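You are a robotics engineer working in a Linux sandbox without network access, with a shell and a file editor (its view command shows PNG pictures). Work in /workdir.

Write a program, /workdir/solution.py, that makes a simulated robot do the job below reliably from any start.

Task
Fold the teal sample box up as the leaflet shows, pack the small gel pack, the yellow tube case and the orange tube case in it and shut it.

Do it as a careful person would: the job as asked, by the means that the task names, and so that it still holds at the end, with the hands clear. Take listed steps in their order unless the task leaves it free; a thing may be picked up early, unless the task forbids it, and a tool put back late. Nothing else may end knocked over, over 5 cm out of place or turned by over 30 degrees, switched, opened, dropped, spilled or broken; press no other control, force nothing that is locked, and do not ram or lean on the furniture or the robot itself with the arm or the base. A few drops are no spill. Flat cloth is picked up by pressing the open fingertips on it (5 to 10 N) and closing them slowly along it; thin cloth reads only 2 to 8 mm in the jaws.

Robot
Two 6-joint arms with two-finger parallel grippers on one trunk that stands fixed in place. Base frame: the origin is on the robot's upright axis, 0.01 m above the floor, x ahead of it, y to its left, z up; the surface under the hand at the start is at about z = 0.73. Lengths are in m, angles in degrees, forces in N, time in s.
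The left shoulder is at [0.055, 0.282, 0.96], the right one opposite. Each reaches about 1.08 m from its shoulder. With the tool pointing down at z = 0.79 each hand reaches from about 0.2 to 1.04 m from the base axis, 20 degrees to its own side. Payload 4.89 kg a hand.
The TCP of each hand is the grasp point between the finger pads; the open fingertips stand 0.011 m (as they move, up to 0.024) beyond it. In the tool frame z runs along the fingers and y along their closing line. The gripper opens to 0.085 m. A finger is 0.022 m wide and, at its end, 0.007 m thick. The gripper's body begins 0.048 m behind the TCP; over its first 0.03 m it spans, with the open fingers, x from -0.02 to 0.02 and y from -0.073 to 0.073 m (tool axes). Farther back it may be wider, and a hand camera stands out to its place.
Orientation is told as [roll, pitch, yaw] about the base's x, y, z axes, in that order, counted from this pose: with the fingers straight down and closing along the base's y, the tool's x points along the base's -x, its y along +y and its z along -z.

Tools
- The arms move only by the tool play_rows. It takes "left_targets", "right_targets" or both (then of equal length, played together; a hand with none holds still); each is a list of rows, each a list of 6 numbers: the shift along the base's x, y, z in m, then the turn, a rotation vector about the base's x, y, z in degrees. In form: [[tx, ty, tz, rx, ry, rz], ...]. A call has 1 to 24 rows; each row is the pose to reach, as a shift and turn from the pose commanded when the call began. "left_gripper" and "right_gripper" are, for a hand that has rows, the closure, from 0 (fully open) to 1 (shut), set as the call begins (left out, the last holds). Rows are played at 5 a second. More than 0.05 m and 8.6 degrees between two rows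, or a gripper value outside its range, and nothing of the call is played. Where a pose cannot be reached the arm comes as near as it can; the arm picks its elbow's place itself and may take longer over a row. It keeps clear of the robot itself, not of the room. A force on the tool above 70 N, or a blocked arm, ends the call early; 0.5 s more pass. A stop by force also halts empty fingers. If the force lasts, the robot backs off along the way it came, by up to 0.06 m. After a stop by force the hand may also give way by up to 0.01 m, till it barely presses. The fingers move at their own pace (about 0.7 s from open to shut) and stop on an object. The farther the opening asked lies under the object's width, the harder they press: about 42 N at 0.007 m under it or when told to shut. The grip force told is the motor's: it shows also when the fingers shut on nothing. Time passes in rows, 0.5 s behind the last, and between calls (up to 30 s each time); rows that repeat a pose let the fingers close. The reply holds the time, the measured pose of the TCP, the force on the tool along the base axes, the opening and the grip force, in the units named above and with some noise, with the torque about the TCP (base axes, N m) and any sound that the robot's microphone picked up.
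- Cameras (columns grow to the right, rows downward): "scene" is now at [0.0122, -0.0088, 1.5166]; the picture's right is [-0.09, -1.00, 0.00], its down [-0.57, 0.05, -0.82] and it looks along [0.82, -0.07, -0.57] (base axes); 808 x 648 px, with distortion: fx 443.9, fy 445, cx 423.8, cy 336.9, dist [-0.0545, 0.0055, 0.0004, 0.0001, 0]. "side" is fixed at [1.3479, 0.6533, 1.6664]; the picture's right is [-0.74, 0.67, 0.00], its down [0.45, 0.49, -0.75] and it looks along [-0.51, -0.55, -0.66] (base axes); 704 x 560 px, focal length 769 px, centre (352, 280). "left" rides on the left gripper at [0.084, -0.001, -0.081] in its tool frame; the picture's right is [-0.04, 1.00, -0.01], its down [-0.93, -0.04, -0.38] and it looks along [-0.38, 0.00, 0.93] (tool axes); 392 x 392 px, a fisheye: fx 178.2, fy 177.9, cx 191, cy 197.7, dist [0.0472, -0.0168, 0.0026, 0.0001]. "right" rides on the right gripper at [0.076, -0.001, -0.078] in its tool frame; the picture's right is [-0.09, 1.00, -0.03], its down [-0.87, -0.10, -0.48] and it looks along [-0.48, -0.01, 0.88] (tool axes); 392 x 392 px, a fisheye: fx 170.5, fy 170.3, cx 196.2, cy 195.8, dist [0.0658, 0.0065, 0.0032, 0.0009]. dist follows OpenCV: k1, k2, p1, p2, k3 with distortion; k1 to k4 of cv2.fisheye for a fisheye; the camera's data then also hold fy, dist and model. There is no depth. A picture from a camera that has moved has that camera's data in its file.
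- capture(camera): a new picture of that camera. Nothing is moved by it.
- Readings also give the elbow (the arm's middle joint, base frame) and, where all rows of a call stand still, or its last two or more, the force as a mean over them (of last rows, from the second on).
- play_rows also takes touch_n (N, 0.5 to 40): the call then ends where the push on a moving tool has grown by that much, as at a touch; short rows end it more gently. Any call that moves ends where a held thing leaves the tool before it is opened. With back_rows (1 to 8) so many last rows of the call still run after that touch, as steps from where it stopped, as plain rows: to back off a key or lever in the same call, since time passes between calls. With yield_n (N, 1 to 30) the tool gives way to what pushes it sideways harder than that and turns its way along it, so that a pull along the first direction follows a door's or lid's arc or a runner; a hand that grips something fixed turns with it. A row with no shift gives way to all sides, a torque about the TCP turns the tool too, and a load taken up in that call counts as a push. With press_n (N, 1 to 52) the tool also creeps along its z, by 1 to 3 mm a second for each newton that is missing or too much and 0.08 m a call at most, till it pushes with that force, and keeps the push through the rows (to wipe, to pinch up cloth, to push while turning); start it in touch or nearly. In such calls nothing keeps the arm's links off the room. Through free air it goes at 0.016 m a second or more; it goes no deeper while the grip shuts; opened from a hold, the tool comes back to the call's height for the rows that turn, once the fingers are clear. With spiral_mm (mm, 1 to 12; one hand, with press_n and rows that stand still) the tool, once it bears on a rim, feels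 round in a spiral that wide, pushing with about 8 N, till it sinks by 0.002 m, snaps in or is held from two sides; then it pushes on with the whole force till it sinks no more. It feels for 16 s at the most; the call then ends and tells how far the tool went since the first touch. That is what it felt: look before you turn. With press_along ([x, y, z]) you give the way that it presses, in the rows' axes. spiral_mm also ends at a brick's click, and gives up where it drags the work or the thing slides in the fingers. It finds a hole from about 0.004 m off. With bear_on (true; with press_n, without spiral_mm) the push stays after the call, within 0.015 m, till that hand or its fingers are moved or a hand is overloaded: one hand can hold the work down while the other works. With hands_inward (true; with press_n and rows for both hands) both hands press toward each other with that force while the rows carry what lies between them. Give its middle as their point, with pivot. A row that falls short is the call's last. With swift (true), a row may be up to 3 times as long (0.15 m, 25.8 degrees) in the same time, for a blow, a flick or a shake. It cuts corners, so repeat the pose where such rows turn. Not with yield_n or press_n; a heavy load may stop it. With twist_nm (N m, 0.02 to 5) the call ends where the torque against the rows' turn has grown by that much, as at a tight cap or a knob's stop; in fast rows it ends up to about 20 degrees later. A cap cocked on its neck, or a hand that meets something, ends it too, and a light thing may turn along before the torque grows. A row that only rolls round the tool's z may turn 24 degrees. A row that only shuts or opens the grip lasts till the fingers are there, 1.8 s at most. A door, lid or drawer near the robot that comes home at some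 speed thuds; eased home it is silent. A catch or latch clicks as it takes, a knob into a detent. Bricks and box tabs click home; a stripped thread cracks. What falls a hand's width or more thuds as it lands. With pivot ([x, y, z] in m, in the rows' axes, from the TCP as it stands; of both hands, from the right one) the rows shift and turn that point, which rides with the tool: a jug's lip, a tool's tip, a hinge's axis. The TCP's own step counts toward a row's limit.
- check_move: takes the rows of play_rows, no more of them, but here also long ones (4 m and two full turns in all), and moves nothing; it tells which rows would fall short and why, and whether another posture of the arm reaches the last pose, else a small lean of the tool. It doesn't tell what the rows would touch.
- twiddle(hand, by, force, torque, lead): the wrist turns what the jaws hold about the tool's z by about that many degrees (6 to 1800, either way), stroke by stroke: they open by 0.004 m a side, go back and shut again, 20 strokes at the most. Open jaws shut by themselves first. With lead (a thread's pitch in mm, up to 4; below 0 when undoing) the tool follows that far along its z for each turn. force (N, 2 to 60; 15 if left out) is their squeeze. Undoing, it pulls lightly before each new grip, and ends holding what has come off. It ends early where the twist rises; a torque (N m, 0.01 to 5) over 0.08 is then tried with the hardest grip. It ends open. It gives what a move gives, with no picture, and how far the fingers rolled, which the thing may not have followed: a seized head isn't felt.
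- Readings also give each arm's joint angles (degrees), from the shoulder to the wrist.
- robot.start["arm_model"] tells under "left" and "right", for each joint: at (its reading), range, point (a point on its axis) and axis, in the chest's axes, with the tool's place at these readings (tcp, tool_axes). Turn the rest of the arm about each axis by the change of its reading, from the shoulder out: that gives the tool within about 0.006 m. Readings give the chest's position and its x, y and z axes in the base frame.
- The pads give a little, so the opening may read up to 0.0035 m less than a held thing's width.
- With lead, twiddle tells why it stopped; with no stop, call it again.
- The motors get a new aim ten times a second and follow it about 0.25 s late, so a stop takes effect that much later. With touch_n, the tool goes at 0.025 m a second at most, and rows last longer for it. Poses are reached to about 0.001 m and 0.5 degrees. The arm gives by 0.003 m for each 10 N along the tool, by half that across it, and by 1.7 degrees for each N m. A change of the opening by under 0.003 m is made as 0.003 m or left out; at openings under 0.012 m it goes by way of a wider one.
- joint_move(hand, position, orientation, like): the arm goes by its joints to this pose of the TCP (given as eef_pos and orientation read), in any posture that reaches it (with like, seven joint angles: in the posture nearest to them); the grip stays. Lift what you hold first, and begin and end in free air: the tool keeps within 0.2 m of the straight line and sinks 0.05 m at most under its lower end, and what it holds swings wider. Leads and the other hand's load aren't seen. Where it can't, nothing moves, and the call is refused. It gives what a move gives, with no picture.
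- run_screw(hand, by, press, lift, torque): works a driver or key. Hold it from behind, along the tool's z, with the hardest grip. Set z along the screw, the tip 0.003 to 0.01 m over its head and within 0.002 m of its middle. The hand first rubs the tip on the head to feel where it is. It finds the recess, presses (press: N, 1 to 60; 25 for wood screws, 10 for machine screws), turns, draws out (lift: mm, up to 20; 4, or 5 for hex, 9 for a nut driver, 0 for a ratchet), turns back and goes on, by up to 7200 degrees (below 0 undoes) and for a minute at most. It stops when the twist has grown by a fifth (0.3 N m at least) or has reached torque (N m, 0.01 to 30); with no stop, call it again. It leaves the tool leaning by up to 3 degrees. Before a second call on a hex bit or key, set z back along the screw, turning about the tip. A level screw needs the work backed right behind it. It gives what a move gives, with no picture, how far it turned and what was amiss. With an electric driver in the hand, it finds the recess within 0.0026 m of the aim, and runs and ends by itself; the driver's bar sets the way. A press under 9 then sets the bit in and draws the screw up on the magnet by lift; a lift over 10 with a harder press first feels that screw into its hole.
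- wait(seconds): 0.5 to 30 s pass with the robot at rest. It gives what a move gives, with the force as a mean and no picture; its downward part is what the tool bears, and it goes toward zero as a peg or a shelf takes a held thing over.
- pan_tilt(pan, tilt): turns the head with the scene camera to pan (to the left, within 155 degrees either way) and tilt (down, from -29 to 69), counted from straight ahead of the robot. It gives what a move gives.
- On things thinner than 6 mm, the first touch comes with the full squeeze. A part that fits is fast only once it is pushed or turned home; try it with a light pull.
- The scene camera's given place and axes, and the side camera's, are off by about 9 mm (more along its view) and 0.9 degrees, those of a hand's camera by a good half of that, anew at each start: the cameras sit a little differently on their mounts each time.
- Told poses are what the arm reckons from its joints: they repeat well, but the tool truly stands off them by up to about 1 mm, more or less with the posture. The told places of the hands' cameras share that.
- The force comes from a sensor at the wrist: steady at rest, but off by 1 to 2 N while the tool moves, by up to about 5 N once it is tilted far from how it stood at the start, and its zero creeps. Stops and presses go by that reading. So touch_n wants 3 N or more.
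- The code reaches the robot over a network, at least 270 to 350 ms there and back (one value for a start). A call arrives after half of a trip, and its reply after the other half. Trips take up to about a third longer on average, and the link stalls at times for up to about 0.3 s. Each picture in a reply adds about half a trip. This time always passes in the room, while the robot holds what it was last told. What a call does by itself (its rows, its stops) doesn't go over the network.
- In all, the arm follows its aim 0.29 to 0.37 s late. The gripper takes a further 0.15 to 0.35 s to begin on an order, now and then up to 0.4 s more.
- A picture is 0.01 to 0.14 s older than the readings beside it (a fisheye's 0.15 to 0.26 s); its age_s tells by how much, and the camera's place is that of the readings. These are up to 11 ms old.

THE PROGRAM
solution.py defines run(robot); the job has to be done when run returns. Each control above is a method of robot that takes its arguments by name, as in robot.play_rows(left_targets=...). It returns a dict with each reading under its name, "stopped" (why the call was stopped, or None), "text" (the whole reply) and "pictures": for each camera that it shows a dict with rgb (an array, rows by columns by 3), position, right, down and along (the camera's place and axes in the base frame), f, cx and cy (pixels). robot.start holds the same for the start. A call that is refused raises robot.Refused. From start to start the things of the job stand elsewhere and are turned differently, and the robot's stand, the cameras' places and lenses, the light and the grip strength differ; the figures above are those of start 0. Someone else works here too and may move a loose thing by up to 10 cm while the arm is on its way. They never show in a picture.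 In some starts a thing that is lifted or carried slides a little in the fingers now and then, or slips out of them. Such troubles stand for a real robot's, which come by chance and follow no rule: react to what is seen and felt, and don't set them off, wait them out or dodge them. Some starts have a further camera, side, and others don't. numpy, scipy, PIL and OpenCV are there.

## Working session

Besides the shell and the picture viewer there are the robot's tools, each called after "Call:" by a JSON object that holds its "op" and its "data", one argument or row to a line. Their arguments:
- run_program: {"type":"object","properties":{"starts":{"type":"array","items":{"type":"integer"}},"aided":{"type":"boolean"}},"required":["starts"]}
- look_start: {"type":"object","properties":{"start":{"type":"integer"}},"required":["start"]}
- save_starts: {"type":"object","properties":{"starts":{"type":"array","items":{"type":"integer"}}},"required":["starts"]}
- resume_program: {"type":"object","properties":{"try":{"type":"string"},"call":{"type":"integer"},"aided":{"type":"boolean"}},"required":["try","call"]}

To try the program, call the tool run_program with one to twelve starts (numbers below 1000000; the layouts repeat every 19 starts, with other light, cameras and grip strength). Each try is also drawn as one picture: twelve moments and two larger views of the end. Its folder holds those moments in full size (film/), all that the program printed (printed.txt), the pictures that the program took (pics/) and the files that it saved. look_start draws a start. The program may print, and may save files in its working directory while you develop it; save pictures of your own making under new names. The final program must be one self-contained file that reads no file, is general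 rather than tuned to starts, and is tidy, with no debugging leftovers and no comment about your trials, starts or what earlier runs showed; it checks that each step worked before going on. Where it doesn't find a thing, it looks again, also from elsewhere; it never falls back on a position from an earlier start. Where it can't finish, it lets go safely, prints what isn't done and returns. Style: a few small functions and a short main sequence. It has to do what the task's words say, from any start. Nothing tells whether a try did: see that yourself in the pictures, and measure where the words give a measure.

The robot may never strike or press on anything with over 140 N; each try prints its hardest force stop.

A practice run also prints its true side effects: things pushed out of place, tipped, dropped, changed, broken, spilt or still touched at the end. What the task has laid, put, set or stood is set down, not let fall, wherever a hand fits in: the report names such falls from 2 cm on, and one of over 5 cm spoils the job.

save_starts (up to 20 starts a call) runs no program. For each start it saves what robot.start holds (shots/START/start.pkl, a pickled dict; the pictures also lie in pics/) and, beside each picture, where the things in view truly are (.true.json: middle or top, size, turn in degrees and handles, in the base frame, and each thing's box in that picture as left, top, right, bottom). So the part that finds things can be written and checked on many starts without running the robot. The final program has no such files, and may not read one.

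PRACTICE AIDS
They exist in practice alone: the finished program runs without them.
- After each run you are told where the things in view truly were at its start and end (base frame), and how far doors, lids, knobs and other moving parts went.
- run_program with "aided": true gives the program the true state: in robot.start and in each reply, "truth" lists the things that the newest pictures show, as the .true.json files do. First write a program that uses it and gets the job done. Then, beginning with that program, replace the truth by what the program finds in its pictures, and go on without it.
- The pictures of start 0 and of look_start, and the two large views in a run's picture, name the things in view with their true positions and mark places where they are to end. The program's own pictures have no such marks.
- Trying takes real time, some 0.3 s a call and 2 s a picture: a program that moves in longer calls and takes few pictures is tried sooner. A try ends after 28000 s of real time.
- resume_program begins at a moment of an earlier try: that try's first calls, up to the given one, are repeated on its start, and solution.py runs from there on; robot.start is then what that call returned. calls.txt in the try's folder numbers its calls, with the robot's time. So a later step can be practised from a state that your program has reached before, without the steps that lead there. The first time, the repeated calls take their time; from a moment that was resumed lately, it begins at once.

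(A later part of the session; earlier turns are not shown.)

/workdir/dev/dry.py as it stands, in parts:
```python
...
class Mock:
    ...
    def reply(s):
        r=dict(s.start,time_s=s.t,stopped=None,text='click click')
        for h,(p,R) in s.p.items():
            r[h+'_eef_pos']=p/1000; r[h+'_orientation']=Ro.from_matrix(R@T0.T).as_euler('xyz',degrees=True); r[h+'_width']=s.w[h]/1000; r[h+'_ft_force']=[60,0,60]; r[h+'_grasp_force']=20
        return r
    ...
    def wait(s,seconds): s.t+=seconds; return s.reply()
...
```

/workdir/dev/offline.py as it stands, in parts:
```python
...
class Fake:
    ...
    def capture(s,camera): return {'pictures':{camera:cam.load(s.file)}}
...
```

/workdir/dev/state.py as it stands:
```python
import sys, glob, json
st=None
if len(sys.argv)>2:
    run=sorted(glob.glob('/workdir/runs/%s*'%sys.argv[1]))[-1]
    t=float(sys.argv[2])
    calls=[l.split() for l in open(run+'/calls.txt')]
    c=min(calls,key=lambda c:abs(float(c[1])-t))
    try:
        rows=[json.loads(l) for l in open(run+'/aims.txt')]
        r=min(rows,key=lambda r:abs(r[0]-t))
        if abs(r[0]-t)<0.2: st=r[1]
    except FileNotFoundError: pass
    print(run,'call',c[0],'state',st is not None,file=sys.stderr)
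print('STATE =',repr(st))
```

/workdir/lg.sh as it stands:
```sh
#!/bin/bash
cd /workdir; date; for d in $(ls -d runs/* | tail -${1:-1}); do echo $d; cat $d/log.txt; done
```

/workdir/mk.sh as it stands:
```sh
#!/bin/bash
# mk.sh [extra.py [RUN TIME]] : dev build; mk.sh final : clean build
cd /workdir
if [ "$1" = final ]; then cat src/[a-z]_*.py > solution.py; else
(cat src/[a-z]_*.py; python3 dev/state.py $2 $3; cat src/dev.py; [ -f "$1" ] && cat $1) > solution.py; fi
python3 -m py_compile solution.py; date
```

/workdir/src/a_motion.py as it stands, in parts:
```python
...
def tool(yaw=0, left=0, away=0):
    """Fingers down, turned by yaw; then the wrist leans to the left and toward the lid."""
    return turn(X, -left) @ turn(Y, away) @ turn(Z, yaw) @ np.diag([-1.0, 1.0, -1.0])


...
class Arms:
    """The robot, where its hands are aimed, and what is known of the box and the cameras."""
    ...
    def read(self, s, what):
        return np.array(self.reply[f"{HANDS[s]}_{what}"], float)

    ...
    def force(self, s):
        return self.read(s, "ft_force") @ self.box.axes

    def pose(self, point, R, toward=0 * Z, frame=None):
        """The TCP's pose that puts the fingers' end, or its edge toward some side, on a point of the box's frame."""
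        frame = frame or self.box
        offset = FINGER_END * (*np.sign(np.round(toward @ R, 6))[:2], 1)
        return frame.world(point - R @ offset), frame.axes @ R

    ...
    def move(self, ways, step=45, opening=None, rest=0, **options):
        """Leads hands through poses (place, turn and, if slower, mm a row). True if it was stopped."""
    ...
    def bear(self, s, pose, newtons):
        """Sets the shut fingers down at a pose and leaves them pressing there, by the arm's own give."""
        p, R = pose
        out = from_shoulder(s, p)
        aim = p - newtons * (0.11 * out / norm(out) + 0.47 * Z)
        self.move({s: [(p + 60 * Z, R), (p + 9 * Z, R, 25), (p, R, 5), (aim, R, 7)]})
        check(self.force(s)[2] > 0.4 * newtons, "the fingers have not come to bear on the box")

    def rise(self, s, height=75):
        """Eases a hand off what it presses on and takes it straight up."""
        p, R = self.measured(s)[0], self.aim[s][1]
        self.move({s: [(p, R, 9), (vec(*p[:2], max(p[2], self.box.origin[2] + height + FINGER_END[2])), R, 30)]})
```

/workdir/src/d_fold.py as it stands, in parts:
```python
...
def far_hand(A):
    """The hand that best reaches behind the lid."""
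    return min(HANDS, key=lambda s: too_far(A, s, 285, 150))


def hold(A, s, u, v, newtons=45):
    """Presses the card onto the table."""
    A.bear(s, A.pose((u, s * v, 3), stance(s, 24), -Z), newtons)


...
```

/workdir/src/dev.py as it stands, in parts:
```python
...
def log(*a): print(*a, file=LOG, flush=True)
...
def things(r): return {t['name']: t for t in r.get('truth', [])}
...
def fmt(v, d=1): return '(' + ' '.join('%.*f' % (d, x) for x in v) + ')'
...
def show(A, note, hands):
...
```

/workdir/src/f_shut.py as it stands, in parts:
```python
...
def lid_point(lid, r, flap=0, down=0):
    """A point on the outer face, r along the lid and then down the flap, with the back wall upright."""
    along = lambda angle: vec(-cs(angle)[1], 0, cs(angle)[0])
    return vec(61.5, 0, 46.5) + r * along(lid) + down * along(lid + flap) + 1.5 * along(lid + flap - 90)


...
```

```bash
cd /workdir && ./lg.sh | cut -c1-140
```

```text
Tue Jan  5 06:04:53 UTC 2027
runs/045_start0
415.2 take_tray L(-27 -1 84) F(0.6 0.5 0.4) w36.0 g0 box(9 2 36) y0 t34 LS90 LFE90 RFE90 RBE87 FW89 WT83 IW96 BW34 RW97 FL55
417.7 take_tray/grip L(-28 -1 85) F(-3.8 0.1 4.2) w9.6 g28 box(9 2 36) y0 t35 IW98
419.9 run/rise R(172 -37 76) F(-1.1 -0.6 -0.5) box(11 1 35) y0 t34 RS90
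421.7 run R(101 -160 99) F(0.6 0.1 -0.3) box(12 2 35) y0 t34 LBE87
424.0 run L(-57 -1 21) F(1.5 -0.6 3.2) w9.6 g28 box(1 1 1) y0 t0 
425.4 put_tray L(-57 -0 21) F(-0.8 -0.3 2.9) w9.6 g28 box(1 2 1) y-1 t0 
428.8 put_tray/grip L(-58 -1 20) F(0.8 0.0 -0.2) w30.4 g0  IW96
430.4 put_tray/rise L(-59 -2 76) F(0.9 -0.3 0.2) w30.4 g0  
432.8 put_tray/grip L(-59 -1 76) F(0.7 -0.7 0.3)  
437.2 park L(-276 329 229) F(-0.3 0.3 0.3) R(-131 -456 229) F(0.4 0.4 0.1)  
      spot scene sma (8 220) y9 79x43.3 ERR (-0.6 1.0 8.3)
441.6 follow L(8 219 95) F(-0.4 0.2 0.6) w85.2 g0  LW97
      spot left sma (8 220) y10 78x42.0 ERR (0.6 -1.0 8.3)
443.8 grasp L(8 219 55) F(-0.5 0.3 0.6) w52.4 g0  
446.8 grasp L(8 219 4) F(0.0 0.3 0.8) w52.4 g0  
453.5 grasp/grip L(8 219 4) F(0.2 0.2 1.0) w37.6 g1  
455.7 grasp/grip L(8 219 4) F(-0.1 0.3 1.4) w32.9 g1  
458.0 grasp/grip L(8 219 5) F(-0.2 0.5 1.4) w29.3 g3  
460.2 grasp/grip L(8 218 5) F(-0.1 0.4 1.4) w26.4 g4  
463.7 pack_one L(5 54 67) F(-0.3 0.1 0.5) w26.0 g2  
      fit True [46, 53, 7] moved (0.6 2.6 -0.3) ERR (-0.5 0.6 0.2 -0.1)
466.8 pack_one L(5 54 67) F(0.5 0.8 -0.5) w26.0 g3 box(0 -1 1) y0 t0 
469.8 set_down L(5 54 15) F(-0.3 0.9 -0.2) w26.0 g2  
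471.9 set_down L(5 54 8) F(-1.0 0.5 1.2) w26.4 g3  
474.1 release/grip L(5 54 7) F(-0.7 0.8 0.1) w46.4 g0 box(0 2 1) y0 t0 
476.0 release/rise L(5 54 94) F(0.0 0.0 1.4) w46.4 g0  
478.6 pack_one L(5 54 94) F(-0.3 0.1 1.0) w85.2 g0  
      fit True [49, 58, 7] moved (-0.7 3.2 -0.4) ERR (-0.8 0.8 0.2 -0.2)
      spot left sma (7 55) y-0 79x41.2 ERR (1.4 0.9 9.3)
484.2 park L(-280 321 229) F(-0.1 0.1 0.5) R(-125 -464 229) F(-0.5 -0.4 0.0) box(0 -1 1) y0 t0 
      spot scene yel (240 -191) y-85 82x42.5 ERR (0.7 0.4 10.3) y-1.1 (37 80 21)
488.7 follow R(240 -192 95) F(-0.5 0.0 0.2) w85.2 g0  
      spot right yel (240 -190) y-85 82x39.8 ERR (0.1 0.6 10.3) y-0.5 (37 80 21)
491.1 grasp R(240 -191 55) F(-0.2 0.2 0.4) w50.4 g0  
494.2 grasp R(240 -191 4) F(-0.5 -0.4 0.4) w50.4 g0  
497.0 grasp/grip R(240 -191 5) F(-0.5 -0.4 0.7) w37.2 g19  
501.5 pack_one R(5 -57 67) F(-0.2 -0.5 -1.1) w37.2 g19 box(3 7 1) y5 t0 
      fit True [54, 19, 45] moved (2.7 5.7 5.1) ERR (-0.0 -1.0 0.2 -0.1)
504.6 pack_one R(5 -57 67) F(-0.7 0.3 -1.2) w37.2 g20 box(0 1 1) y0 t0 
507.7 set_down R(5 -56 16) F(0.3 0.5 0.3) w37.2 g19  
509.7 set_down R(5 -56 8) F(-0.3 -0.1 0.3) w37.2 g19  
512.1 release/grip R(5 -57 7) F(-0.4 0.2 0.3) w43.9 g0 box(0 -3 1) y0 t0 
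513.9 release/rise R(5 -58 95) F(0.0 0.9 -0.3) w43.9 g0  
516.6 pack_one R(5 -58 95) F(0.3 1.0 -0.1) w84.8 g0  
      fit True [51, 16, 58] moved (-0.1 -4.3 0.1) ERR (-0.1 -0.8 0.2 -0.1)
      spot right yel (9 -56) y0 81x39.9 ERR (3.5 -0.8 10.3) y-0.3 (37 80 21)
522.6 park L(-253 344 229) F(-0.6 -0.6 0.9) R(-170 -452 229) F(-0.0 0.3 -0.6) box(0 1 1) y0 t0 
      spot scene ora (-4 -239) y-62 83x41.5 (-248 -138) y-15 64x48.8 ERR (2.3 0.5 10.3) y0.2 (37 80 21)
528.7 follow R(-3 -238 95) F(-0.7 -0.1 -0.4) w84.8 g0  
      spot right ora (-4 -239) y-63 82x40.3 ERR (2.0 0.1 10.3) y0.5 (37 80 21)
531.0 grasp R(-4 -239 55) F(-0.0 0.1 0.5) w50.8 g0  
534.0 grasp R(-4 -239 5) F(-0.0 -0.5 0.2) w50.8 g0  
536.4 grasp/grip R(-4 -239 5) F(-0.5 -0.4 0.0) w37.2 g19  
540.5 pack_one R(5 -1 67) F(-0.7 -0.4 -0.3) w37.2 g20  
      fit True [51, 16, 58] moved (-0.3 -0.2 -0.4) ERR (-0.5 -1.0 0.2 -0.4)
543.5 pack_one R(5 -2 67) F(-0.5 -0.9 -0.8) w37.2 g20  
546.6 set_down R(5 -2 16) F(-1.0 -0.4 0.0) w37.2 g20  
548.6 set_down R(5 -2 8) F(-0.3 -0.0 0.5) w37.2 g20  
550.8 release/grip R(5 -2 7) F(-0.2 -0.0 -0.1) w43.9 g0  
552.6 release/rise R(5 -2 95) F(-0.1 0.3 -0.2) w43.9 g0  
555.3 pack_one R(5 -2 95) F(-0.3 0.4 -0.2) w84.8 g0  
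      fit True [51, 17, 56] moved (0.1 -0.1 -0.0) ERR (-0.4 -1.1 0.2 -0.4)
      spot right ora (5 -2) y1 78x39.6 ERR (2.5 -0.4 10.3) y-1.1 (37 80 21)
561.4 park L(-256 342 229) F(0.1 -0.4 0.4) R(-167 -453 229) F(-0.3 0.4 0.3)  
565.2 swing_lid R(120 -171 190) F(-1.5 0.6 -0.5) L(-49 2 118) F(1.8 -1.0 0.0)  
      fit True [34, 43, 55] moved (-0.4 1.2 0.4) ERR (-0.8 0.1 0.2 0.0)
569.5 swing_lid/bear L(-50 2 54) F(5.0 -3.0 15.6) box(1 0 1) y0 t0 
572.5 swing_lid R(232 -16 49) F(-1.3 1.1 0.2)  
575.2 swing_lid R(72 -17 134) F(-0.5 1.4 -0.6) box(1 0 1) y0 t1 LID7
578.6 swing_lid R(14 -14 101) F(0.6 -0.4 1.1) box(0 0 1) y0 t0 RBE90 BW91 LID46
580.1 swing_lid/rise L(-51 2 70) F(1.5 -1.8 0.5)  
581.7 swing_lid L(-101 2 118) F(1.0 -1.1 0.1) box(-1 0 1) y0 t0 
583.6 tuck_flap R(1 -14 84) F(-0.3 -1.3 0.2)  LID60
587.5 tuck_flap L(-56 -1 70) F(-1.7 -1.0 0.5) box(5 -1 1) y-2 t0 BW87 LID67 FL89
588.7 tuck_flap R(-1 -14 78) F(1.2 -2.0 1.0) L(-58 -1 61) F(-0.8 -0.7 0.3)  LID71
590.0 tuck_flap R(-3 -14 74) F(2.2 -0.5 2.5) L(-59 -1 57) F(-1.3 -0.8 2.9) box(6 -1 1) y-2 t0 BW85 LID76 FL83
591.1 tuck_flap R(-3 -14 72) F(4.3 0.8 9.4) L(-63 -1 54) F(-1.2 0.4 1.7)  FL77
593.7 tuck_flap L(-110 149 91) F(-0.2 -0.0 -0.1)  BW88 LID78 FL56
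596.1 shut_box R(-6 -15 51) F(-0.5 -1.1 12.7)  LID90 FL9
602.5 shut_box/rise R(-7 -15 72) F(-1.1 -0.2 -0.4)  LID78 FL26
609.9 shut_box/felt R(-8 -15 55) F(-2.2 0.4 2.3)  LID89
      felt (-0.88 0.71 2.10)
614.0 shut_box R(-7 -15 51) F(-4.4 -1.5 13.3)  LID91 FL6
631.2 shut_box/rise R(-7 -16 72) F(-1.5 -0.5 -0.4)  BW86 LID80 FL12
638.8 shut_box/felt R(-7 -15 55) F(-1.1 -0.4 0.6)  LID89
      felt (0.57 0.36 1.10)
642.8 shut_box R(-7 -16 50) F(-3.9 -0.6 11.7)  LID91 FL-3
675.2 shut_box/rise R(-7 -16 72) F(-1.4 0.1 -0.5)  LID79 FL12
682.6 shut_box/felt R(-7 -15 55) F(-1.7 0.0 1.3)  LID89
      felt (-0.68 -0.27 1.70)
686.2 withdraw/rise L(-110 148 180) F(-0.3 -0.4 0.5)  
688.4 withdraw/rise R(-7 -15 183) F(-1.2 -0.6 -0.9)  RBE88 LID55 FL14
692.2 park L(-252 343 228) F(-0.7 -0.6 -0.1) R(-170 -453 229) F(-0.2 -0.6 0.0)  
```

```bash
cd /workdir
cat > tmp/x.py <<'E'
def on_lid(A, s, lid, r=45):
    away = np.interp(lid, (0, 30, 68, 90), (0, 22, 22, 0))
    return A.pose(lid_point(lid, r) + 22 * s * Y, tool(0, 25 * s, away), -X - Z)
def run(robot):
    A = Arms(robot); s = far_hand(A)
    behind = lambda u, z: A.pose((u, 22 * s, z), tool(0, 25 * s, -5), -X - Z)
    guard = lambda u, z: A.pose((u, -8 * s, z), tool(0, -20 * s, -35), -X - Z)
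    A.move({s: [behind(222, 165), (*behind(222, 45), 25)]})
    A.move({s: [behind(61.5 + 160 * c, 160 * n - 30) for c, n in map(cs, (28, 36, 45, 55, 65, 75, 85, 90))]})
    A.move({s: [on_lid(A, s, lid, r) for lid, r in ((10, 75), (20, 65), (30, 55), (40, 45), (48, 45))]}, step=8, rest=2)
    A.rise(-s, 65)
    A.move({-s: [guard(-110, 70), guard(-110, 110)]})
    on_flap = lambda lid, flap, down: A.pose(lid_point(lid, 113.5, flap, down) - 8 * s * Y, tool(0, -20 * s, -20), X - Z)
    A.move({s: [on_lid(A, s, lid) for lid in (56, 65)]}, step=8)
    A.move({-s: [on_flap(62, 15, 26)] + [(*on_flap(62, flap, 26), 6) for flap in (35, 50)]})
    for press, lid, flap, down in ((66, 62, 65, 26), (68, 62, 80, 25), (69, 62, 95, 24), (70, 62, 108, 24), (70, 62, 120, 24), (75, 67, 120, 24), (79, 71, 120, 24), (83, 74, 118, 23)):
        A.move({s: [on_lid(A, s, press)], -s: [on_flap(lid, flap, down)]})
    A.move({-s: [A.pose((-110, -8 * s, 70), tool(0, -20 * s, -35))]})
    for lid in (86, 90, 95, 100):
        A.move({s: [on_lid(A, s, lid)]})
    top = lambda z: A.pose((-42, -8 * s, z), tool(0, -20 * s, -15), -Z)
    A.bear(-s, top(48), 25)
    A.wait(3); show(A, 'wait', [s, -s])
    A.rise(s, 70)
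    A.rise(-s, 70)
    for t in (1, 3, 6, 10):
        A.wait(t); show(A, 'wait', [s]); log({k: things(A.reply)['teal sample box ' + k]['now'] for k in ('lid', 'back wall', 'lid flap') if 'teal sample box ' + k in things(A.reply)})
    robot.capture(camera='side'); robot.capture(camera='scene')
E
./mk.sh tmp/x.py 045_start0 569.5; head -3 runs/045_start0/calls.txt
```

```text
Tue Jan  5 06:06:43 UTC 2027
1 1.4 s pan_tilt
2 5.0 s play_rows
3 5.4 s capture/workdir/runs/045_start0 call 279 state True
```

Call:
{"op": "resume_program", "data": {
  "try": "045_start0",
  "call": 279,
  "aided": true
}}

```text
start 0: the program crashed; ended at 605 s after 21 calls; force stops 0; side effects: sb box lid is still touched; picture: runs/046_start0/film.png
truly, at the start (base frame, m): teal sample box middle [0.756, 0.013, 0.732], turned -100.0 degrees; small gel pack middle [0.74, 0.238, 0.739]; teal sample box inside top [0.757, 0.012, 0.733], turned -100.0 degrees; yellow tube case middle [0.891, -0.203, 0.741], turned -7.0 degrees; orange tube case middle [0.666, -0.204, 0.741], turned -158.0 degrees; teal sample box left front ear middle [0.691, 0.14, 0.732], turned to -0.0 degrees (shut 90.0, open 0.0); teal sample box left side middle [0.776, 0.125, 0.732], turned to 0.0 degrees (shut 90.0, open 0.0); teal sample box wall top middle [0.647, 0.032, 0.732], turned to -0.0 degrees (shut 90.0, open 0.0); teal sample box inner wall middle [0.622, 0.037, 0.732], turned to 0.0 degrees (shut 90.0, open 0.0); teal sample box front wall middle [0.673, 0.028, 0.732], turned to -0.0 degrees (shut 90.0, open 0.0); teal sample box left back ear middle [0.858, 0.11, 0.732], turned to 0.0 degrees (shut 90.0, open 0.0); teal sample box back wall middle [0.838, -0.003, 0.732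], turned to -0.0 degrees (shut 90.0, open 0.0); teal sample box right front ear middle [0.65, -0.084, 0.732], turned to -0.0 degrees (shut 90.0, open 0.0); teal sample box left lid wing middle [0.937, 0.085, 0.732], turned to 0.0 degrees (shut 90.0, open 0.0); teal sample box right side middle [0.735, -0.1, 0.732], turned to 0.0 degrees (shut 90.0, open 0.0); teal lab t-shirt middle [0.96, 0.484, 0.776], its own corners (two of the hem, then the upper outer ends) [[1.002, 0.582, 0.732], [0.984, 0.551, 0.732], [0.921, 0.582, 0.761], [0.934, 0.58, 0.734]], the middle of its top edge [0.938, 0.426, 0.809], 12% lying open
truly, at the end (base frame, m): teal sample box middle [0.695, 0.032, 0.732], turned -96.0 degrees; small gel pack middle [0.706, 0.086, 0.742]; teal sample box inside top [0.697, 0.032, 0.733], turned -96.0 degrees; yellow tube case middle [0.695, -0.025, 0.744], turned -97.0 degrees; orange tube case middle [0.698, 0.029, 0.744], turned -96.0 degrees; teal sample box wall top middle [0.637, 0.038, 0.777], turned to 82.9 degrees (shut 90.0, open 0.0); teal sample box lid middle [0.702, 0.031, 0.773], turned to 96.0 degrees (shut 90.0, open 0.0); teal sample box inner wall middle [0.641, 0.038, 0.756], turned to 96.1 degrees (shut 90.0, open 0.0); teal sample box lid flap middle [0.645, 0.037, 0.752], turned to 83.6 degrees (shut 90.0, open 0.0); teal sample box front wall middle [0.634, 0.039, 0.754], turned to 89.4 degrees (shut 90.0, open 0.0); teal sample box back wall middle [0.758, 0.025, 0.754], turned to 87.4 degrees (shut 90.0, open 0.0); teal sample box right back ear middle [0.746, -0.04, 0.754], turned to 89.4 degrees (shut 90.0, open 0.0); teal sample box right lid wing middle [0.692, -0.053, 0.757], turned to 96.2 degrees (shut 90.0, open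 0.0); teal sample box right side middle [0.686, -0.059, 0.754], turned to 89.9 degrees (shut 90.0, open 0.0); teal sample box left lid wing middle [0.71, 0.116, 0.757], turned to 96.4 degrees (shut 90.0, open 0.0); teal sample box left side middle [0.705, 0.123, 0.754], turned to 90.2 degrees (shut 90.0, open 0.0)
truly, parts that move: teal sample box left front ear turns from 90 (shut) to 0 (open) degrees: -0 at the start, -0 to -0 on the way, -0 at the end; teal sample box left side turns from 90 (shut) to 0 (open) degrees: 0 at the start, 0 to 90.4 on the way, 90.2 at the end; teal sample box wall top turns from 90 (shut) to 0 (open) degrees: -0 at the start, -0 to 83 on the way, 82.9 at the end; teal sample box inner wall turns from 90 (shut) to 0 (open) degrees: 0 at the start, 0 to 97.6 on the way, 96.1 at the end; teal sample box front wall turns from 90 (shut) to 0 (open) degrees: -0 at the start, -0 to 90.5 on the way, 89.4 at the end; teal sample box left back ear turns from 90 (shut) to 0 (open) degrees: 0 at the start, 0 to 90.1 on the way, 89.4 at the end; teal sample box back wall turns from 90 (shut) to 0 (open) degrees: -0 at the start, -0 to 90.6 on the way, 87.4 at the end; teal sample box right front ear turns from 90 (shut) to 0 (open) degrees: -0 at the start, -0 to -0 on the way, -0 at the end
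Traceback (most recent call last):
  File "solution.py", line 851, in run
    A.bear(-s, top(48), 25)
    ~~~~~~^^^^^^^^^^^^^^^^^
  File "solution.py", line 154, in bear
    check(self.force(s)[2] > 0.4 * newtons, "the fingers have not come to bear on the box")
    ~~~~~^^^^^^^^^^^^^^^^^^^^^^^^^^^^^^^^^^^^^^^^^^^^^^^^^^^^^^^^^^^^^^^^^^^^^^^^^^^^^^^^^^
  File "solution.py", line 27, in check
    raise Trouble(fault)
<run_path>.Trouble: the fingers have not come to bear on the box
```

```bash
cd /workdir && ./lg.sh | cut -c1-140
```

```text
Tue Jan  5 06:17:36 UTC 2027
runs/046_start0
572.5 run R(233 -16 49) F(-1.5 0.9 0.1) box(1 0 1) y0 t0 LS90 RS90 LBE87 RBE87 FW89 WT83 IW96 BW35 LW97 RW97 FL55
575.2 run R(72 -16 134) F(-0.4 0.5 -0.3)  LBE89 RBE89 BW86 LID7
578.4 run R(39 -14 79) F(0.4 -1.2 3.3)  BW91 LID43
579.8 run/rise L(-50 2 70) F(1.1 -1.1 0.0)  
581.5 run L(-102 2 118) F(0.7 -1.7 0.4) box(0 0 1) y0 t0 
582.9 run R(32 -14 67) F(-0.4 -0.1 2.4)  LID61
585.2 run L(-74 -1 90) F(1.4 -1.4 0.4)  
586.4 run R(32 -14 66) F(-1.1 -1.0 1.9) L(-71 -1 84) F(0.0 -1.1 0.1)  FL61
587.7 run R(31 -15 65) F(0.5 -1.0 1.1) L(-67 -1 80) F(-0.9 -1.2 0.5)  LID64 FL68
589.0 run R(31 -14 65) F(3.2 -0.4 1.8) L(-61 -1 77) F(-2.9 -0.2 0.0)  BW89 FL85
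590.2 run R(32 -14 65) F(4.2 -2.5 2.6) L(-56 -1 75) F(-4.2 -0.3 1.0)  FL98
591.4 run R(32 -14 65) F(4.2 -2.0 2.7) L(-51 -1 74) F(-4.9 -0.6 0.0)  LID66 FL112
592.7 run R(30 -15 63) F(2.9 0.6 2.9) L(-54 -1 66) F(-4.3 -0.9 0.8)  LID70
593.9 run R(30 -15 60) F(2.6 -0.7 4.7) L(-55 -1 58) F(-3.0 -1.1 0.3)  BW87 LID76 FL109
595.2 run R(29 -15 59) F(2.5 -0.8 5.7) L(-56 -1 53) F(-2.5 -1.4 0.5)  LID78
596.8 run L(-110 7 70) F(1.9 -2.0 0.4)  LID81 FL94
598.0 run R(28 -16 55) F(-0.1 -0.2 3.3)  LID85 FL92
599.3 run R(28 -16 52) F(-0.1 1.2 3.3)  LID89 FL90
600.5 run R(27 -16 48) F(-2.3 -0.2 3.9)  LID94 FL86
601.8 run R(27 -16 46) F(-5.0 -0.7 8.2)  LID96 FL84
604.8 run/bear L(-33 2 44) F(2.2 -2.4 6.1)  
```

```bash
cd /workdir && python3 - <<'E'
s=open('tmp/x.py').read()
i=s.index('    for lid in (86, 90, 95, 100)')
s=s[:i]+'''    def w(t):
        A.wait(t); log('wait', t, fmt(A.force(s), 2), {k: things(A.reply)['teal sample box ' + k]['now'] for k in ('lid', 'back wall', 'lid flap') if 'teal sample box ' + k in things(A.reply)}, [l for l in A.reply['text'].splitlines() if 'heard' in l])
    for end, dwell in ((92, 1), (95, 1), (97, 1), (97, 20)):
        A.move({s: [on_lid(A, s, lid) for lid in (86, 90, end)]}, step=3)
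        w(dwell)
        A.move({s: [on_lid(A, s, 75)]}, step=3)
        for t in (1, 3, 10):
            w(t)
    w(30)
    A.rise(s, 150)
    robot.capture(camera='side'); robot.capture(camera='scene')
'''
open('tmp/x.py','w').write(s)
E
./mk.sh tmp/x.py 045_start0 569.5
```

```text
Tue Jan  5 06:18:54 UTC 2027/workdir/runs/045_start0 call 279 state True
```

Call:
{"op": "resume_program", "data": {
  "try": "045_start0",
  "call": 279,
  "aided": true
}}

```text
start 0: the program ran to its end; ended at 742 s after 44 calls; force stops 0; side effects: none; picture: runs/047_start0/film.png
truly, at the start (base frame, m): teal sample box middle [0.756, 0.013, 0.732], turned -100.0 degrees; small gel pack middle [0.74, 0.238, 0.739]; teal sample box inside top [0.757, 0.012, 0.733], turned -100.0 degrees; yellow tube case middle [0.891, -0.203, 0.741], turned -7.0 degrees; orange tube case middle [0.666, -0.204, 0.741], turned -158.0 degrees; teal sample box left front ear middle [0.691, 0.14, 0.732], turned to -0.0 degrees (shut 90.0, open 0.0); teal sample box left side middle [0.776, 0.125, 0.732], turned to 0.0 degrees (shut 90.0, open 0.0); teal sample box wall top middle [0.647, 0.032, 0.732], turned to -0.0 degrees (shut 90.0, open 0.0); teal sample box inner wall middle [0.622, 0.037, 0.732], turned to 0.0 degrees (shut 90.0, open 0.0); teal sample box front wall middle [0.673, 0.028, 0.732], turned to -0.0 degrees (shut 90.0, open 0.0); teal sample box left back ear middle [0.858, 0.11, 0.732], turned to 0.0 degrees (shut 90.0, open 0.0); teal sample box back wall middle [0.838, -0.003, 0.732], turned to -0.0 degrees (shut 90.0, open 0.0); teal sample box right front ear middle [0.65, -0.084, 0.732], turned to -0.0 degrees (shut 90.0, open 0.0); teal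 sample box left lid wing middle [0.937, 0.085, 0.732], turned to 0.0 degrees (shut 90.0, open 0.0); teal sample box right side middle [0.735, -0.1, 0.732], turned to 0.0 degrees (shut 90.0, open 0.0); teal lab t-shirt middle [0.96, 0.484, 0.776], its own corners (two of the hem, then the upper outer ends) [[1.002, 0.582, 0.732], [0.984, 0.551, 0.732], [0.921, 0.582, 0.761], [0.934, 0.58, 0.734]], the middle of its top edge [0.938, 0.426, 0.809], 12% lying open
truly, at the end (base frame, m): teal sample box middle [0.695, 0.033, 0.732], turned -96.0 degrees; small gel pack middle [0.706, 0.086, 0.742]; teal sample box inside top [0.697, 0.032, 0.733], turned -96.0 degrees; yellow tube case middle [0.695, -0.025, 0.744], turned -97.0 degrees; orange tube case middle [0.698, 0.03, 0.744], turned -96.0 degrees; teal sample box wall top middle [0.637, 0.039, 0.777], turned to 82.9 degrees (shut 90.0, open 0.0); teal sample box front wall middle [0.634, 0.039, 0.754], turned to 89.4 degrees (shut 90.0, open 0.0); teal sample box inner wall middle [0.641, 0.038, 0.756], turned to 96.1 degrees (shut 90.0, open 0.0); teal sample box lid flap middle [0.646, 0.038, 0.753], turned to 84.3 degrees (shut 90.0, open 0.0); teal sample box lid middle [0.702, 0.032, 0.774], turned to 95.3 degrees (shut 90.0, open 0.0); teal sample box back wall middle [0.758, 0.026, 0.754], turned to 87.4 degrees (shut 90.0, open 0.0); teal sample box right back ear middle [0.747, -0.039, 0.754], turned to 89.4 degrees (shut 90.0, open 0.0); teal sample box left lid wing middle [0.71, 0.117, 0.758], turned to 96.6 degrees (shut 90.0, open 0.0); teal sample box left side middle [0.705, 0.124, 0.754], turned to 90.2 degrees (shut 90.0, open 0.0); teal sample box right lid wing middle [0.691, -0.053, 0.758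], turned to 96.4 degrees (shut 90.0, open 0.0); teal sample box right side middle [0.686, -0.058, 0.754], turned to 89.9 degrees (shut 90.0, open 0.0)
truly, parts that move: teal sample box left front ear turns from 90 (shut) to 0 (open) degrees: -0 at the start, -0 to -0 on the way, -0 at the end; teal sample box left side turns from 90 (shut) to 0 (open) degrees: 0 at the start, 0 to 90.2 on the way, 90.2 at the end; teal sample box wall top turns from 90 (shut) to 0 (open) degrees: -0 at the start, -0 to 82.9 on the way, 82.9 at the end; teal sample box inner wall turns from 90 (shut) to 0 (open) degrees: 0 at the start, 0 to 96.1 on the way, 96.1 at the end; teal sample box front wall turns from 90 (shut) to 0 (open) degrees: -0 at the start, -0 to 89.4 on the way, 89.4 at the end; teal sample box left back ear turns from 90 (shut) to 0 (open) degrees: 0 at the start, 0 to 90.1 on the way, 89.4 at the end; teal sample box back wall turns from 90 (shut) to 0 (open) degrees: -0 at the start, -0 to 90.6 on the way, 87.4 at the end; teal sample box right front ear turns from 90 (shut) to 0 (open) degrees: -0 at the start, -0 to -0 on the way, -0 at the end
```

```bash
cd /workdir && ./lg.sh | cut -c1-140 | tail -30
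```

```text
592.6 run R(31 -15 63) F(3.3 1.0 2.6) L(-54 -1 65) F(-4.1 -1.7 0.1)  LID69
593.8 run R(30 -15 60) F(3.6 -0.0 5.0) L(-55 -1 58) F(-3.9 -0.8 -0.2)  LID74
595.1 run R(29 -16 59) F(2.2 -1.9 5.8) L(-56 -1 52) F(-3.5 -0.7 0.3)  LID77 FL110
596.6 run L(-109 7 70) F(1.7 -2.1 -0.4) box(0 1 1) y0 t0 LID81 FL94
598.4 run R(27 -15 50) F(-1.6 0.5 2.5)  LID90 FL89
wait 1 (-1.31 0.06 2.40) {'lid': 90.7, 'back wall': 87.6, 'lid flap': 88.7} []
602.3 run R(29 -15 60) F(-1.0 -1.1 -0.9)  BW87
wait 1 (-1.30 -1.04 -0.90) {'lid': 91.3, 'back wall': 87.1, 'lid flap': 88.0} []
wait 3 (-1.11 -0.92 -0.90) {'lid': 91.3, 'back wall': 87.1, 'lid flap': 88.0} []
wait 10 (-1.09 -1.12 -0.70) {'lid': 91.3, 'back wall': 87.1, 'lid flap': 88.0} []
621.3 run R(27 -16 49) F(-2.7 -0.5 2.8)  LID93 FL87
wait 1 (-2.77 -0.39 2.70) {'lid': 92.8, 'back wall': 87.2, 'lid flap': 86.7} []
625.4 run R(29 -14 60) F(-1.2 -1.0 -1.5)  
wait 1 (-1.43 -0.75 -1.30) {'lid': 92.8, 'back wall': 87.2, 'lid flap': 86.7} []
wait 3 (-1.45 -0.55 -1.00) {'lid': 92.8, 'back wall': 87.2, 'lid flap': 86.7} []
wait 10 (-1.22 -0.83 -1.10) {'lid': 92.8, 'back wall': 87.2, 'lid flap': 86.7} []
644.4 run R(28 -16 48) F(-3.0 0.1 3.2)  
wait 1 (-2.73 0.12 3.10) {'lid': 94.2, 'back wall': 87.3, 'lid flap': 85.4} []
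648.5 run R(29 -14 60) F(-1.0 -1.2 -0.8)  FL85
wait 1 (-1.31 -0.94 -0.90) {'lid': 94.2, 'back wall': 87.3, 'lid flap': 85.4} []
wait 3 (-1.30 -1.04 -0.90) {'lid': 94.2, 'back wall': 87.3, 'lid flap': 85.4} []
wait 10 (-1.16 -1.43 -1.10) {'lid': 94.2, 'back wall': 87.3, 'lid flap': 85.4} []
667.6 run R(28 -16 47) F(-2.8 -1.2 3.3)  LID95
wait 20 (-1.85 -0.60 2.50) {'lid': 95.2, 'back wall': 87.4, 'lid flap': 84.4} []
690.6 run R(29 -14 61) F(-1.1 -0.7 -0.8)  
wait 1 (-1.32 -0.84 -0.50) {'lid': 95.3, 'back wall': 87.4, 'lid flap': 84.3} []
wait 3 (-1.19 -1.13 -0.70) {'lid': 95.3, 'back wall': 87.4, 'lid flap': 84.3} []
wait 10 (-1.11 -0.92 -0.90) {'lid': 95.3, 'back wall': 87.4, 'lid flap': 84.3} []
wait 30 (-1.31 -0.94 -0.60) {'lid': 95.3, 'back wall': 87.4, 'lid flap': 84.3} []
740.3 run/rise R(29 -15 153) F(-0.8 -0.8 -1.4)  
```

```bash
cd /workdir && ls . src dev tmp && cat mk.sh && cat src/a_motion.py src/f_shut.py && cat tmp/x.py
```

```text
.:
__pycache__
dev
lg.sh
mk.sh
pics
runs
shots
solution.py
src
start0
tmp

dev:
cam.py
devlog.py
dry.py
ik.py
lib0.py
lib1.py
motion.py
offline.py
run.py
state.py
steps.py
truebox.json
view.py

src:
a_motion.py
b_vision.py
c_look.py
d_fold.py
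dev.py
e_pack.py
f_shut.py
g_main.py

tmp:
a.png
a.py
aims.txt
col.py
leaf.png
log.txt
m0.png
m10.png
mont.py
run1.py
t1.py
t2.py
t3.py
x.py
#!/bin/bash
# mk.sh [extra.py [RUN TIME]] : dev build; mk.sh final : clean build
cd /workdir
if [ "$1" = final ]; then cat src/[a-z]_*.py > solution.py; else
(cat src/[a-z]_*.py; python3 dev/state.py $2 $3; cat src/dev.py; [ -f "$1" ] && cat $1) > solution.py; fi
python3 -m py_compile solution.py; date
"""Folds the teal sample box, packs the gel pack and both tube cases in it and shuts it.

Lengths are in mm. Most places are given in the box's frame: u toward the lid, v to the left and
z up from the table. s is 1 for the left hand or side and -1 for the right one.
"""
from collections import namedtuple
from itertools import product

import cv2
import numpy as np
from scipy.ndimage import map_coordinates
from scipy.optimize import least_squares
from scipy.spatial.transform import Rotation

HANDS = {1: "left", -1: "right"}
FINGER_END = np.array([11, 7.5, 24])  # a corner of the shut fingers' end, from the TCP
X, Y, Z = np.eye(3)
norm = np.linalg.norm


class Trouble(Exception):
    """A step has not worked."""


def check(worked, fault):
    if not worked:
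        raise Trouble(fault)


def vec(*numbers):
    return np.array(numbers, float)


def cs(degrees):
    return vec(np.cos(np.radians(degrees)), np.sin(np.radians(degrees)))


def turn(axis, degrees):
    return Rotation.from_rotvec(np.radians(degrees) * np.asarray(axis, float)).as_matrix()


class Frame:
    """A place and a turn on the table."""

    def __init__(self, origin, yaw):
        self.origin, self.yaw, self.axes = vec(*origin), yaw, turn(Z, yaw)

    def world(self, points):
        return self.origin + np.asarray(points, float) @ self.axes.T

    def local(self, points):
        return (points - self.origin) @ self.axes

    def moved(self, u, v, spin):
        return Frame(self.world((u, v, 0)), self.yaw + spin)


# ---------------------------------------------------------------- moving

def tool(yaw=0, left=0, away=0):
    """Fingers down, turned by yaw; then the wrist leans to the left and toward the lid."""
    return turn(X, -left) @ turn(Y, away) @ turn(Z, yaw) @ np.diag([-1.0, 1.0, -1.0])


def stance(s, lean=0, away=0):
    """The hand with its camera, and its lean, to its own side."""
    return turn(Y, away) @ tool(-90 * s, lean * s)


def from_shoulder(s, place):
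    return (place - vec(60, 420 * s, 0)) * (1, 1, 0)


class Arms:
    """The robot, where its hands are aimed, and what is known of the box and the cameras."""

    def __init__(self, robot):
        self.robot, self.reply, self.clicks = robot, robot.start, 0
        self.aim = {s: self.measured(s) for s in HANDS}
        self.box = self.home = Frame((700, 0, 735), 0)  # the middle of the work area, till the box is found
        self.mounts = {camera: np.zeros(6) for camera in ("scene", "left", "right")}

    def read(self, s, what):
        return np.array(self.reply[f"{HANDS[s]}_{what}"], float)

    def measured(self, s):
        angles = Rotation.from_euler("xyz", self.read(s, "orientation"), degrees=True)
        return 1000 * self.read(s, "eef_pos"), angles.as_matrix() @ tool()

    def force(self, s):
        return self.read(s, "ft_force") @ self.box.axes

    def pose(self, point, R, toward=0 * Z, frame=None):
        """The TCP's pose that puts the fingers' end, or its edge toward some side, on a point of the box's frame."""
        frame = frame or self.box
        offset = FINGER_END * (*np.sign(np.round(toward @ R, 6))[:2], 1)
        return frame.world(point - R @ offset), frame.axes @ R

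    def rows(self, s, poses, step):
        out, (p0, R0) = [], self.aim[s]
        for p, R, *own_step in poses:
            spin = Rotation.from_matrix(R @ R0.T).as_rotvec(degrees=True)
            n = int(max(norm(p - p0) / min(own_step + [step]), norm(spin) / 8.4)) + 1
            out += [(p0 + (p - p0) * k / n, turn(spin, k / n) @ R0) for k in range(1, n + 1)]
            p0, R0 = p, R
        return out

    def move(self, ways, step=45, opening=None, rest=0, **options):
        """Leads hands through poses (place, turn and, if slower, mm a row). True if it was stopped."""
        ways = {s: self.rows(s, poses or [self.aim[s]], step) for s, poses in ways.items()}
        count = max(map(len, ways.values())) + rest
        for first in range(0, count, 24):
            call = dict(options)
            for s, way in ways.items():
                (p0, R0), part = self.aim[s], (way + way[-1:] * count)[first:min(first + 24, count)]
                call[HANDS[s] + "_targets"] = [
                    np.r_[(p - p0) / 1000, Rotation.from_matrix(R @ R0.T).as_rotvec(degrees=True)].tolist()
                    for p, R in part]
                if opening is not None and first == 0:
                    call[HANDS[s] + "_gripper"] = float(np.clip(1 - opening / 85, 0, 1))
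                self.aim[s] = part[-1]
            self.reply = self.robot.play_rows(**call)
            self.clicks += self.reply["text"].count("click")
            short = "out of reach" in self.reply["text"]
            if short or self.reply["stopped"]:
                self.aim.update({s: self.measured(s) for s in ways})
                check(not short, "a place is out of reach")
                check("passed its limit" not in self.reply["text"], "a hand has run into something")
                return True
        return False

    def wait(self, seconds):
        self.reply = self.robot.wait(seconds=seconds)

    def felt(self, s, poses):
        """Leads a hand through poses and tells how the force on it, taken at rest, has changed."""
        self.wait(0.8)
        before = self.force(s)
        self.move({s: poses})
        self.wait(0.8)
        return self.force(s) - before

    def grip(self, s, opening):
        """Opens or shuts a hand where it is and tells the opening that it comes to."""
        self.move({s: []}, opening=opening, rest=3)
        return 1000 * self.read(s, "width")

    def bear(self, s, pose, newtons):
        """Sets the shut fingers down at a pose and leaves them pressing there, by the arm's own give."""
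        p, R = pose
        out = from_shoulder(s, p)
        aim = p - newtons * (0.11 * out / norm(out) + 0.47 * Z)
        self.move({s: [(p + 60 * Z, R), (p + 9 * Z, R, 25), (p, R, 5), (aim, R, 7)]})
        check(self.force(s)[2] > 0.4 * newtons, "the fingers have not come to bear on the box")

    def rise(self, s, height=75):
        """Eases a hand off what it presses on and takes it straight up."""
        p, R = self.measured(s)[0], self.aim[s][1]
        self.move({s: [(p, R, 9), (vec(*p[:2], max(p[2], self.box.origin[2] + height + FINGER_END[2])), R, 30)]})


# ---------------------------------------------------------------- shutting

def lid_point(lid, r, flap=0, down=0):
    """A point on the outer face, r along the lid and then down the flap, with the back wall upright."""
    along = lambda angle: vec(-cs(angle)[1], 0, cs(angle)[0])
    return vec(61.5, 0, 46.5) + r * along(lid) + down * along(lid + flap) + 1.5 * along(lid + flap - 90)


def on_lid(A, s, lid):
    away = np.interp(lid, (0, 45, 68, 90), (0, 22, 22, 0))
    return A.pose(lid_point(lid, 80) + 22 * s * Y, tool(0, 25 * s, away), -X - Z)


def swing_lid(A, s):
    """Hand s brings the lid over till its wings are between the sides, while the other holds the tray down."""
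    behind = lambda u, z: A.pose((u, 22 * s, z), tool(0, 25 * s, -5), -X - Z)
    guard = lambda u, z: A.pose((u, -8 * s, z), tool(0, -20 * s, -35), -X - Z)
    A.move({s: [A.pose((120, 170 * s, 190), tool(0, 25 * s))], -s: [guard(-58, 110)]}, opening=0, rest=2)
    look(A, tray_outline)
    A.bear(-s, guard(-58.5, 48), 22)
    A.move({s: [behind(222, 165), (*behind(222, 45), 25)]})
    A.move({s: [behind(61.5 + 160 * c, 160 * n - 30) for c, n in map(cs, (28, 36, 45, 55, 65, 75, 85, 90))]})
    A.move({s: [on_lid(A, s, lid) for lid in (10, 20, 30, 40, 48)]}, step=8, rest=2)
    check(norm(A.force(s)) < 15, "a wing has not gone inside")
    A.rise(-s, 65)
    A.move({-s: [guard(-110, 70), guard(-110, 110)]})


def tuck_flap(A, s):
    """The other hand bends the flap in while hand s lowers the lid, so that it passes inside the front wall."""
    on_flap = lambda lid, flap, down: A.pose(lid_point(lid, 113.5, flap, down) - 8 * s * Y, tool(0, -20 * s, -20), X - Z)
    A.move({s: [on_lid(A, s, lid) for lid in (56, 63)]}, step=8)
    A.move({-s: [on_flap(63, 15, 28)] + [(*on_flap(63, flap, 28), 6) for flap in (35, 50, 65, 80, 95, 108)]})
    for lid, flap, down in ((68, 108, 27), (72, 107, 25), (77, 100, 17)):
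        A.move({s: [on_lid(A, s, lid)], -s: [on_flap(lid, flap, down)]})
        check(norm(A.force(s)) < 20, "the flap has not gone inside")
    A.move({-s: [A.pose((-110, -8 * s, 70), tool(0, -20 * s, -35)), A.pose((-110, -150 * s, 90), tool())]})


def shut_box(A):
    s = far_hand(A)
    park(A)
    swing_lid(A, s)
    tuck_flap(A, s)
    for seconds in (4, 15, 30):
        A.move({s: [on_lid(A, s, lid) for lid in (82, 88, 95)]}, step=4)
        A.wait(seconds)
        A.rise(s, 70)
        A.wait(3)
        if A.felt(s, [(*on_lid(A, s, 87.5), 5)])[2] < 0.8:
            return
    raise Trouble("the lid does not stay down")


def on_lid(A, s, lid, r=45):
    away = np.interp(lid, (0, 30, 68, 90), (0, 22, 22, 0))
    return A.pose(lid_point(lid, r) + 22 * s * Y, tool(0, 25 * s, away), -X - Z)
def run(robot):
    A = Arms(robot); s = far_hand(A)
    behind = lambda u, z: A.pose((u, 22 * s, z), tool(0, 25 * s, -5), -X - Z)
    guard = lambda u, z: A.pose((u, -8 * s, z), tool(0, -20 * s, -35), -X - Z)
    A.move({s: [behind(222, 165), (*behind(222, 45), 25)]})
    A.move({s: [behind(61.5 + 160 * c, 160 * n - 30) for c, n in map(cs, (28, 36, 45, 55, 65, 75, 85, 90))]})
    A.move({s: [on_lid(A, s, lid, r) for lid, r in ((10, 75), (20, 65), (30, 55), (40, 45), (48, 45))]}, step=8, rest=2)
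    A.rise(-s, 65)
    A.move({-s: [guard(-110, 70), guard(-110, 110)]})
    on_flap = lambda lid, flap, down: A.pose(lid_point(lid, 113.5, flap, down) - 8 * s * Y, tool(0, -20 * s, -20), X - Z)
    A.move({s: [on_lid(A, s, lid) for lid in (56, 65)]}, step=8)
    A.move({-s: [on_flap(62, 15, 26)] + [(*on_flap(62, flap, 26), 6) for flap in (35, 50)]})
    for press, lid, flap, down in ((66, 62, 65, 26), (68, 62, 80, 25), (69, 62, 95, 24), (70, 62, 108, 24), (70, 62, 120, 24), (75, 67, 120, 24), (79, 71, 120, 24), (83, 74, 118, 23)):
        A.move({s: [on_lid(A, s, press)], -s: [on_flap(lid, flap, down)]})
    A.move({-s: [A.pose((-110, -8 * s, 70), tool(0, -20 * s, -35))]})
    def w(t):
        A.wait(t); log('wait', t, fmt(A.force(s), 2), {k: things(A.reply)['teal sample box ' + k]['now'] for k in ('lid', 'back wall', 'lid flap') if 'teal sample box ' + k in things(A.reply)}, [l for l in A.reply['text'].splitlines() if 'heard' in l])
    for end, dwell in ((92, 1), (95, 1), (97, 1), (97, 20)):
        A.move({s: [on_lid(A, s, lid) for lid in (86, 90, end)]}, step=3)
        w(dwell)
        A.move({s: [on_lid(A, s, 75)]}, step=3)
        for t in (1, 3, 10):
            w(t)
    w(30)
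    A.rise(s, 150)
    robot.capture(camera='side'); robot.capture(camera='scene')
```

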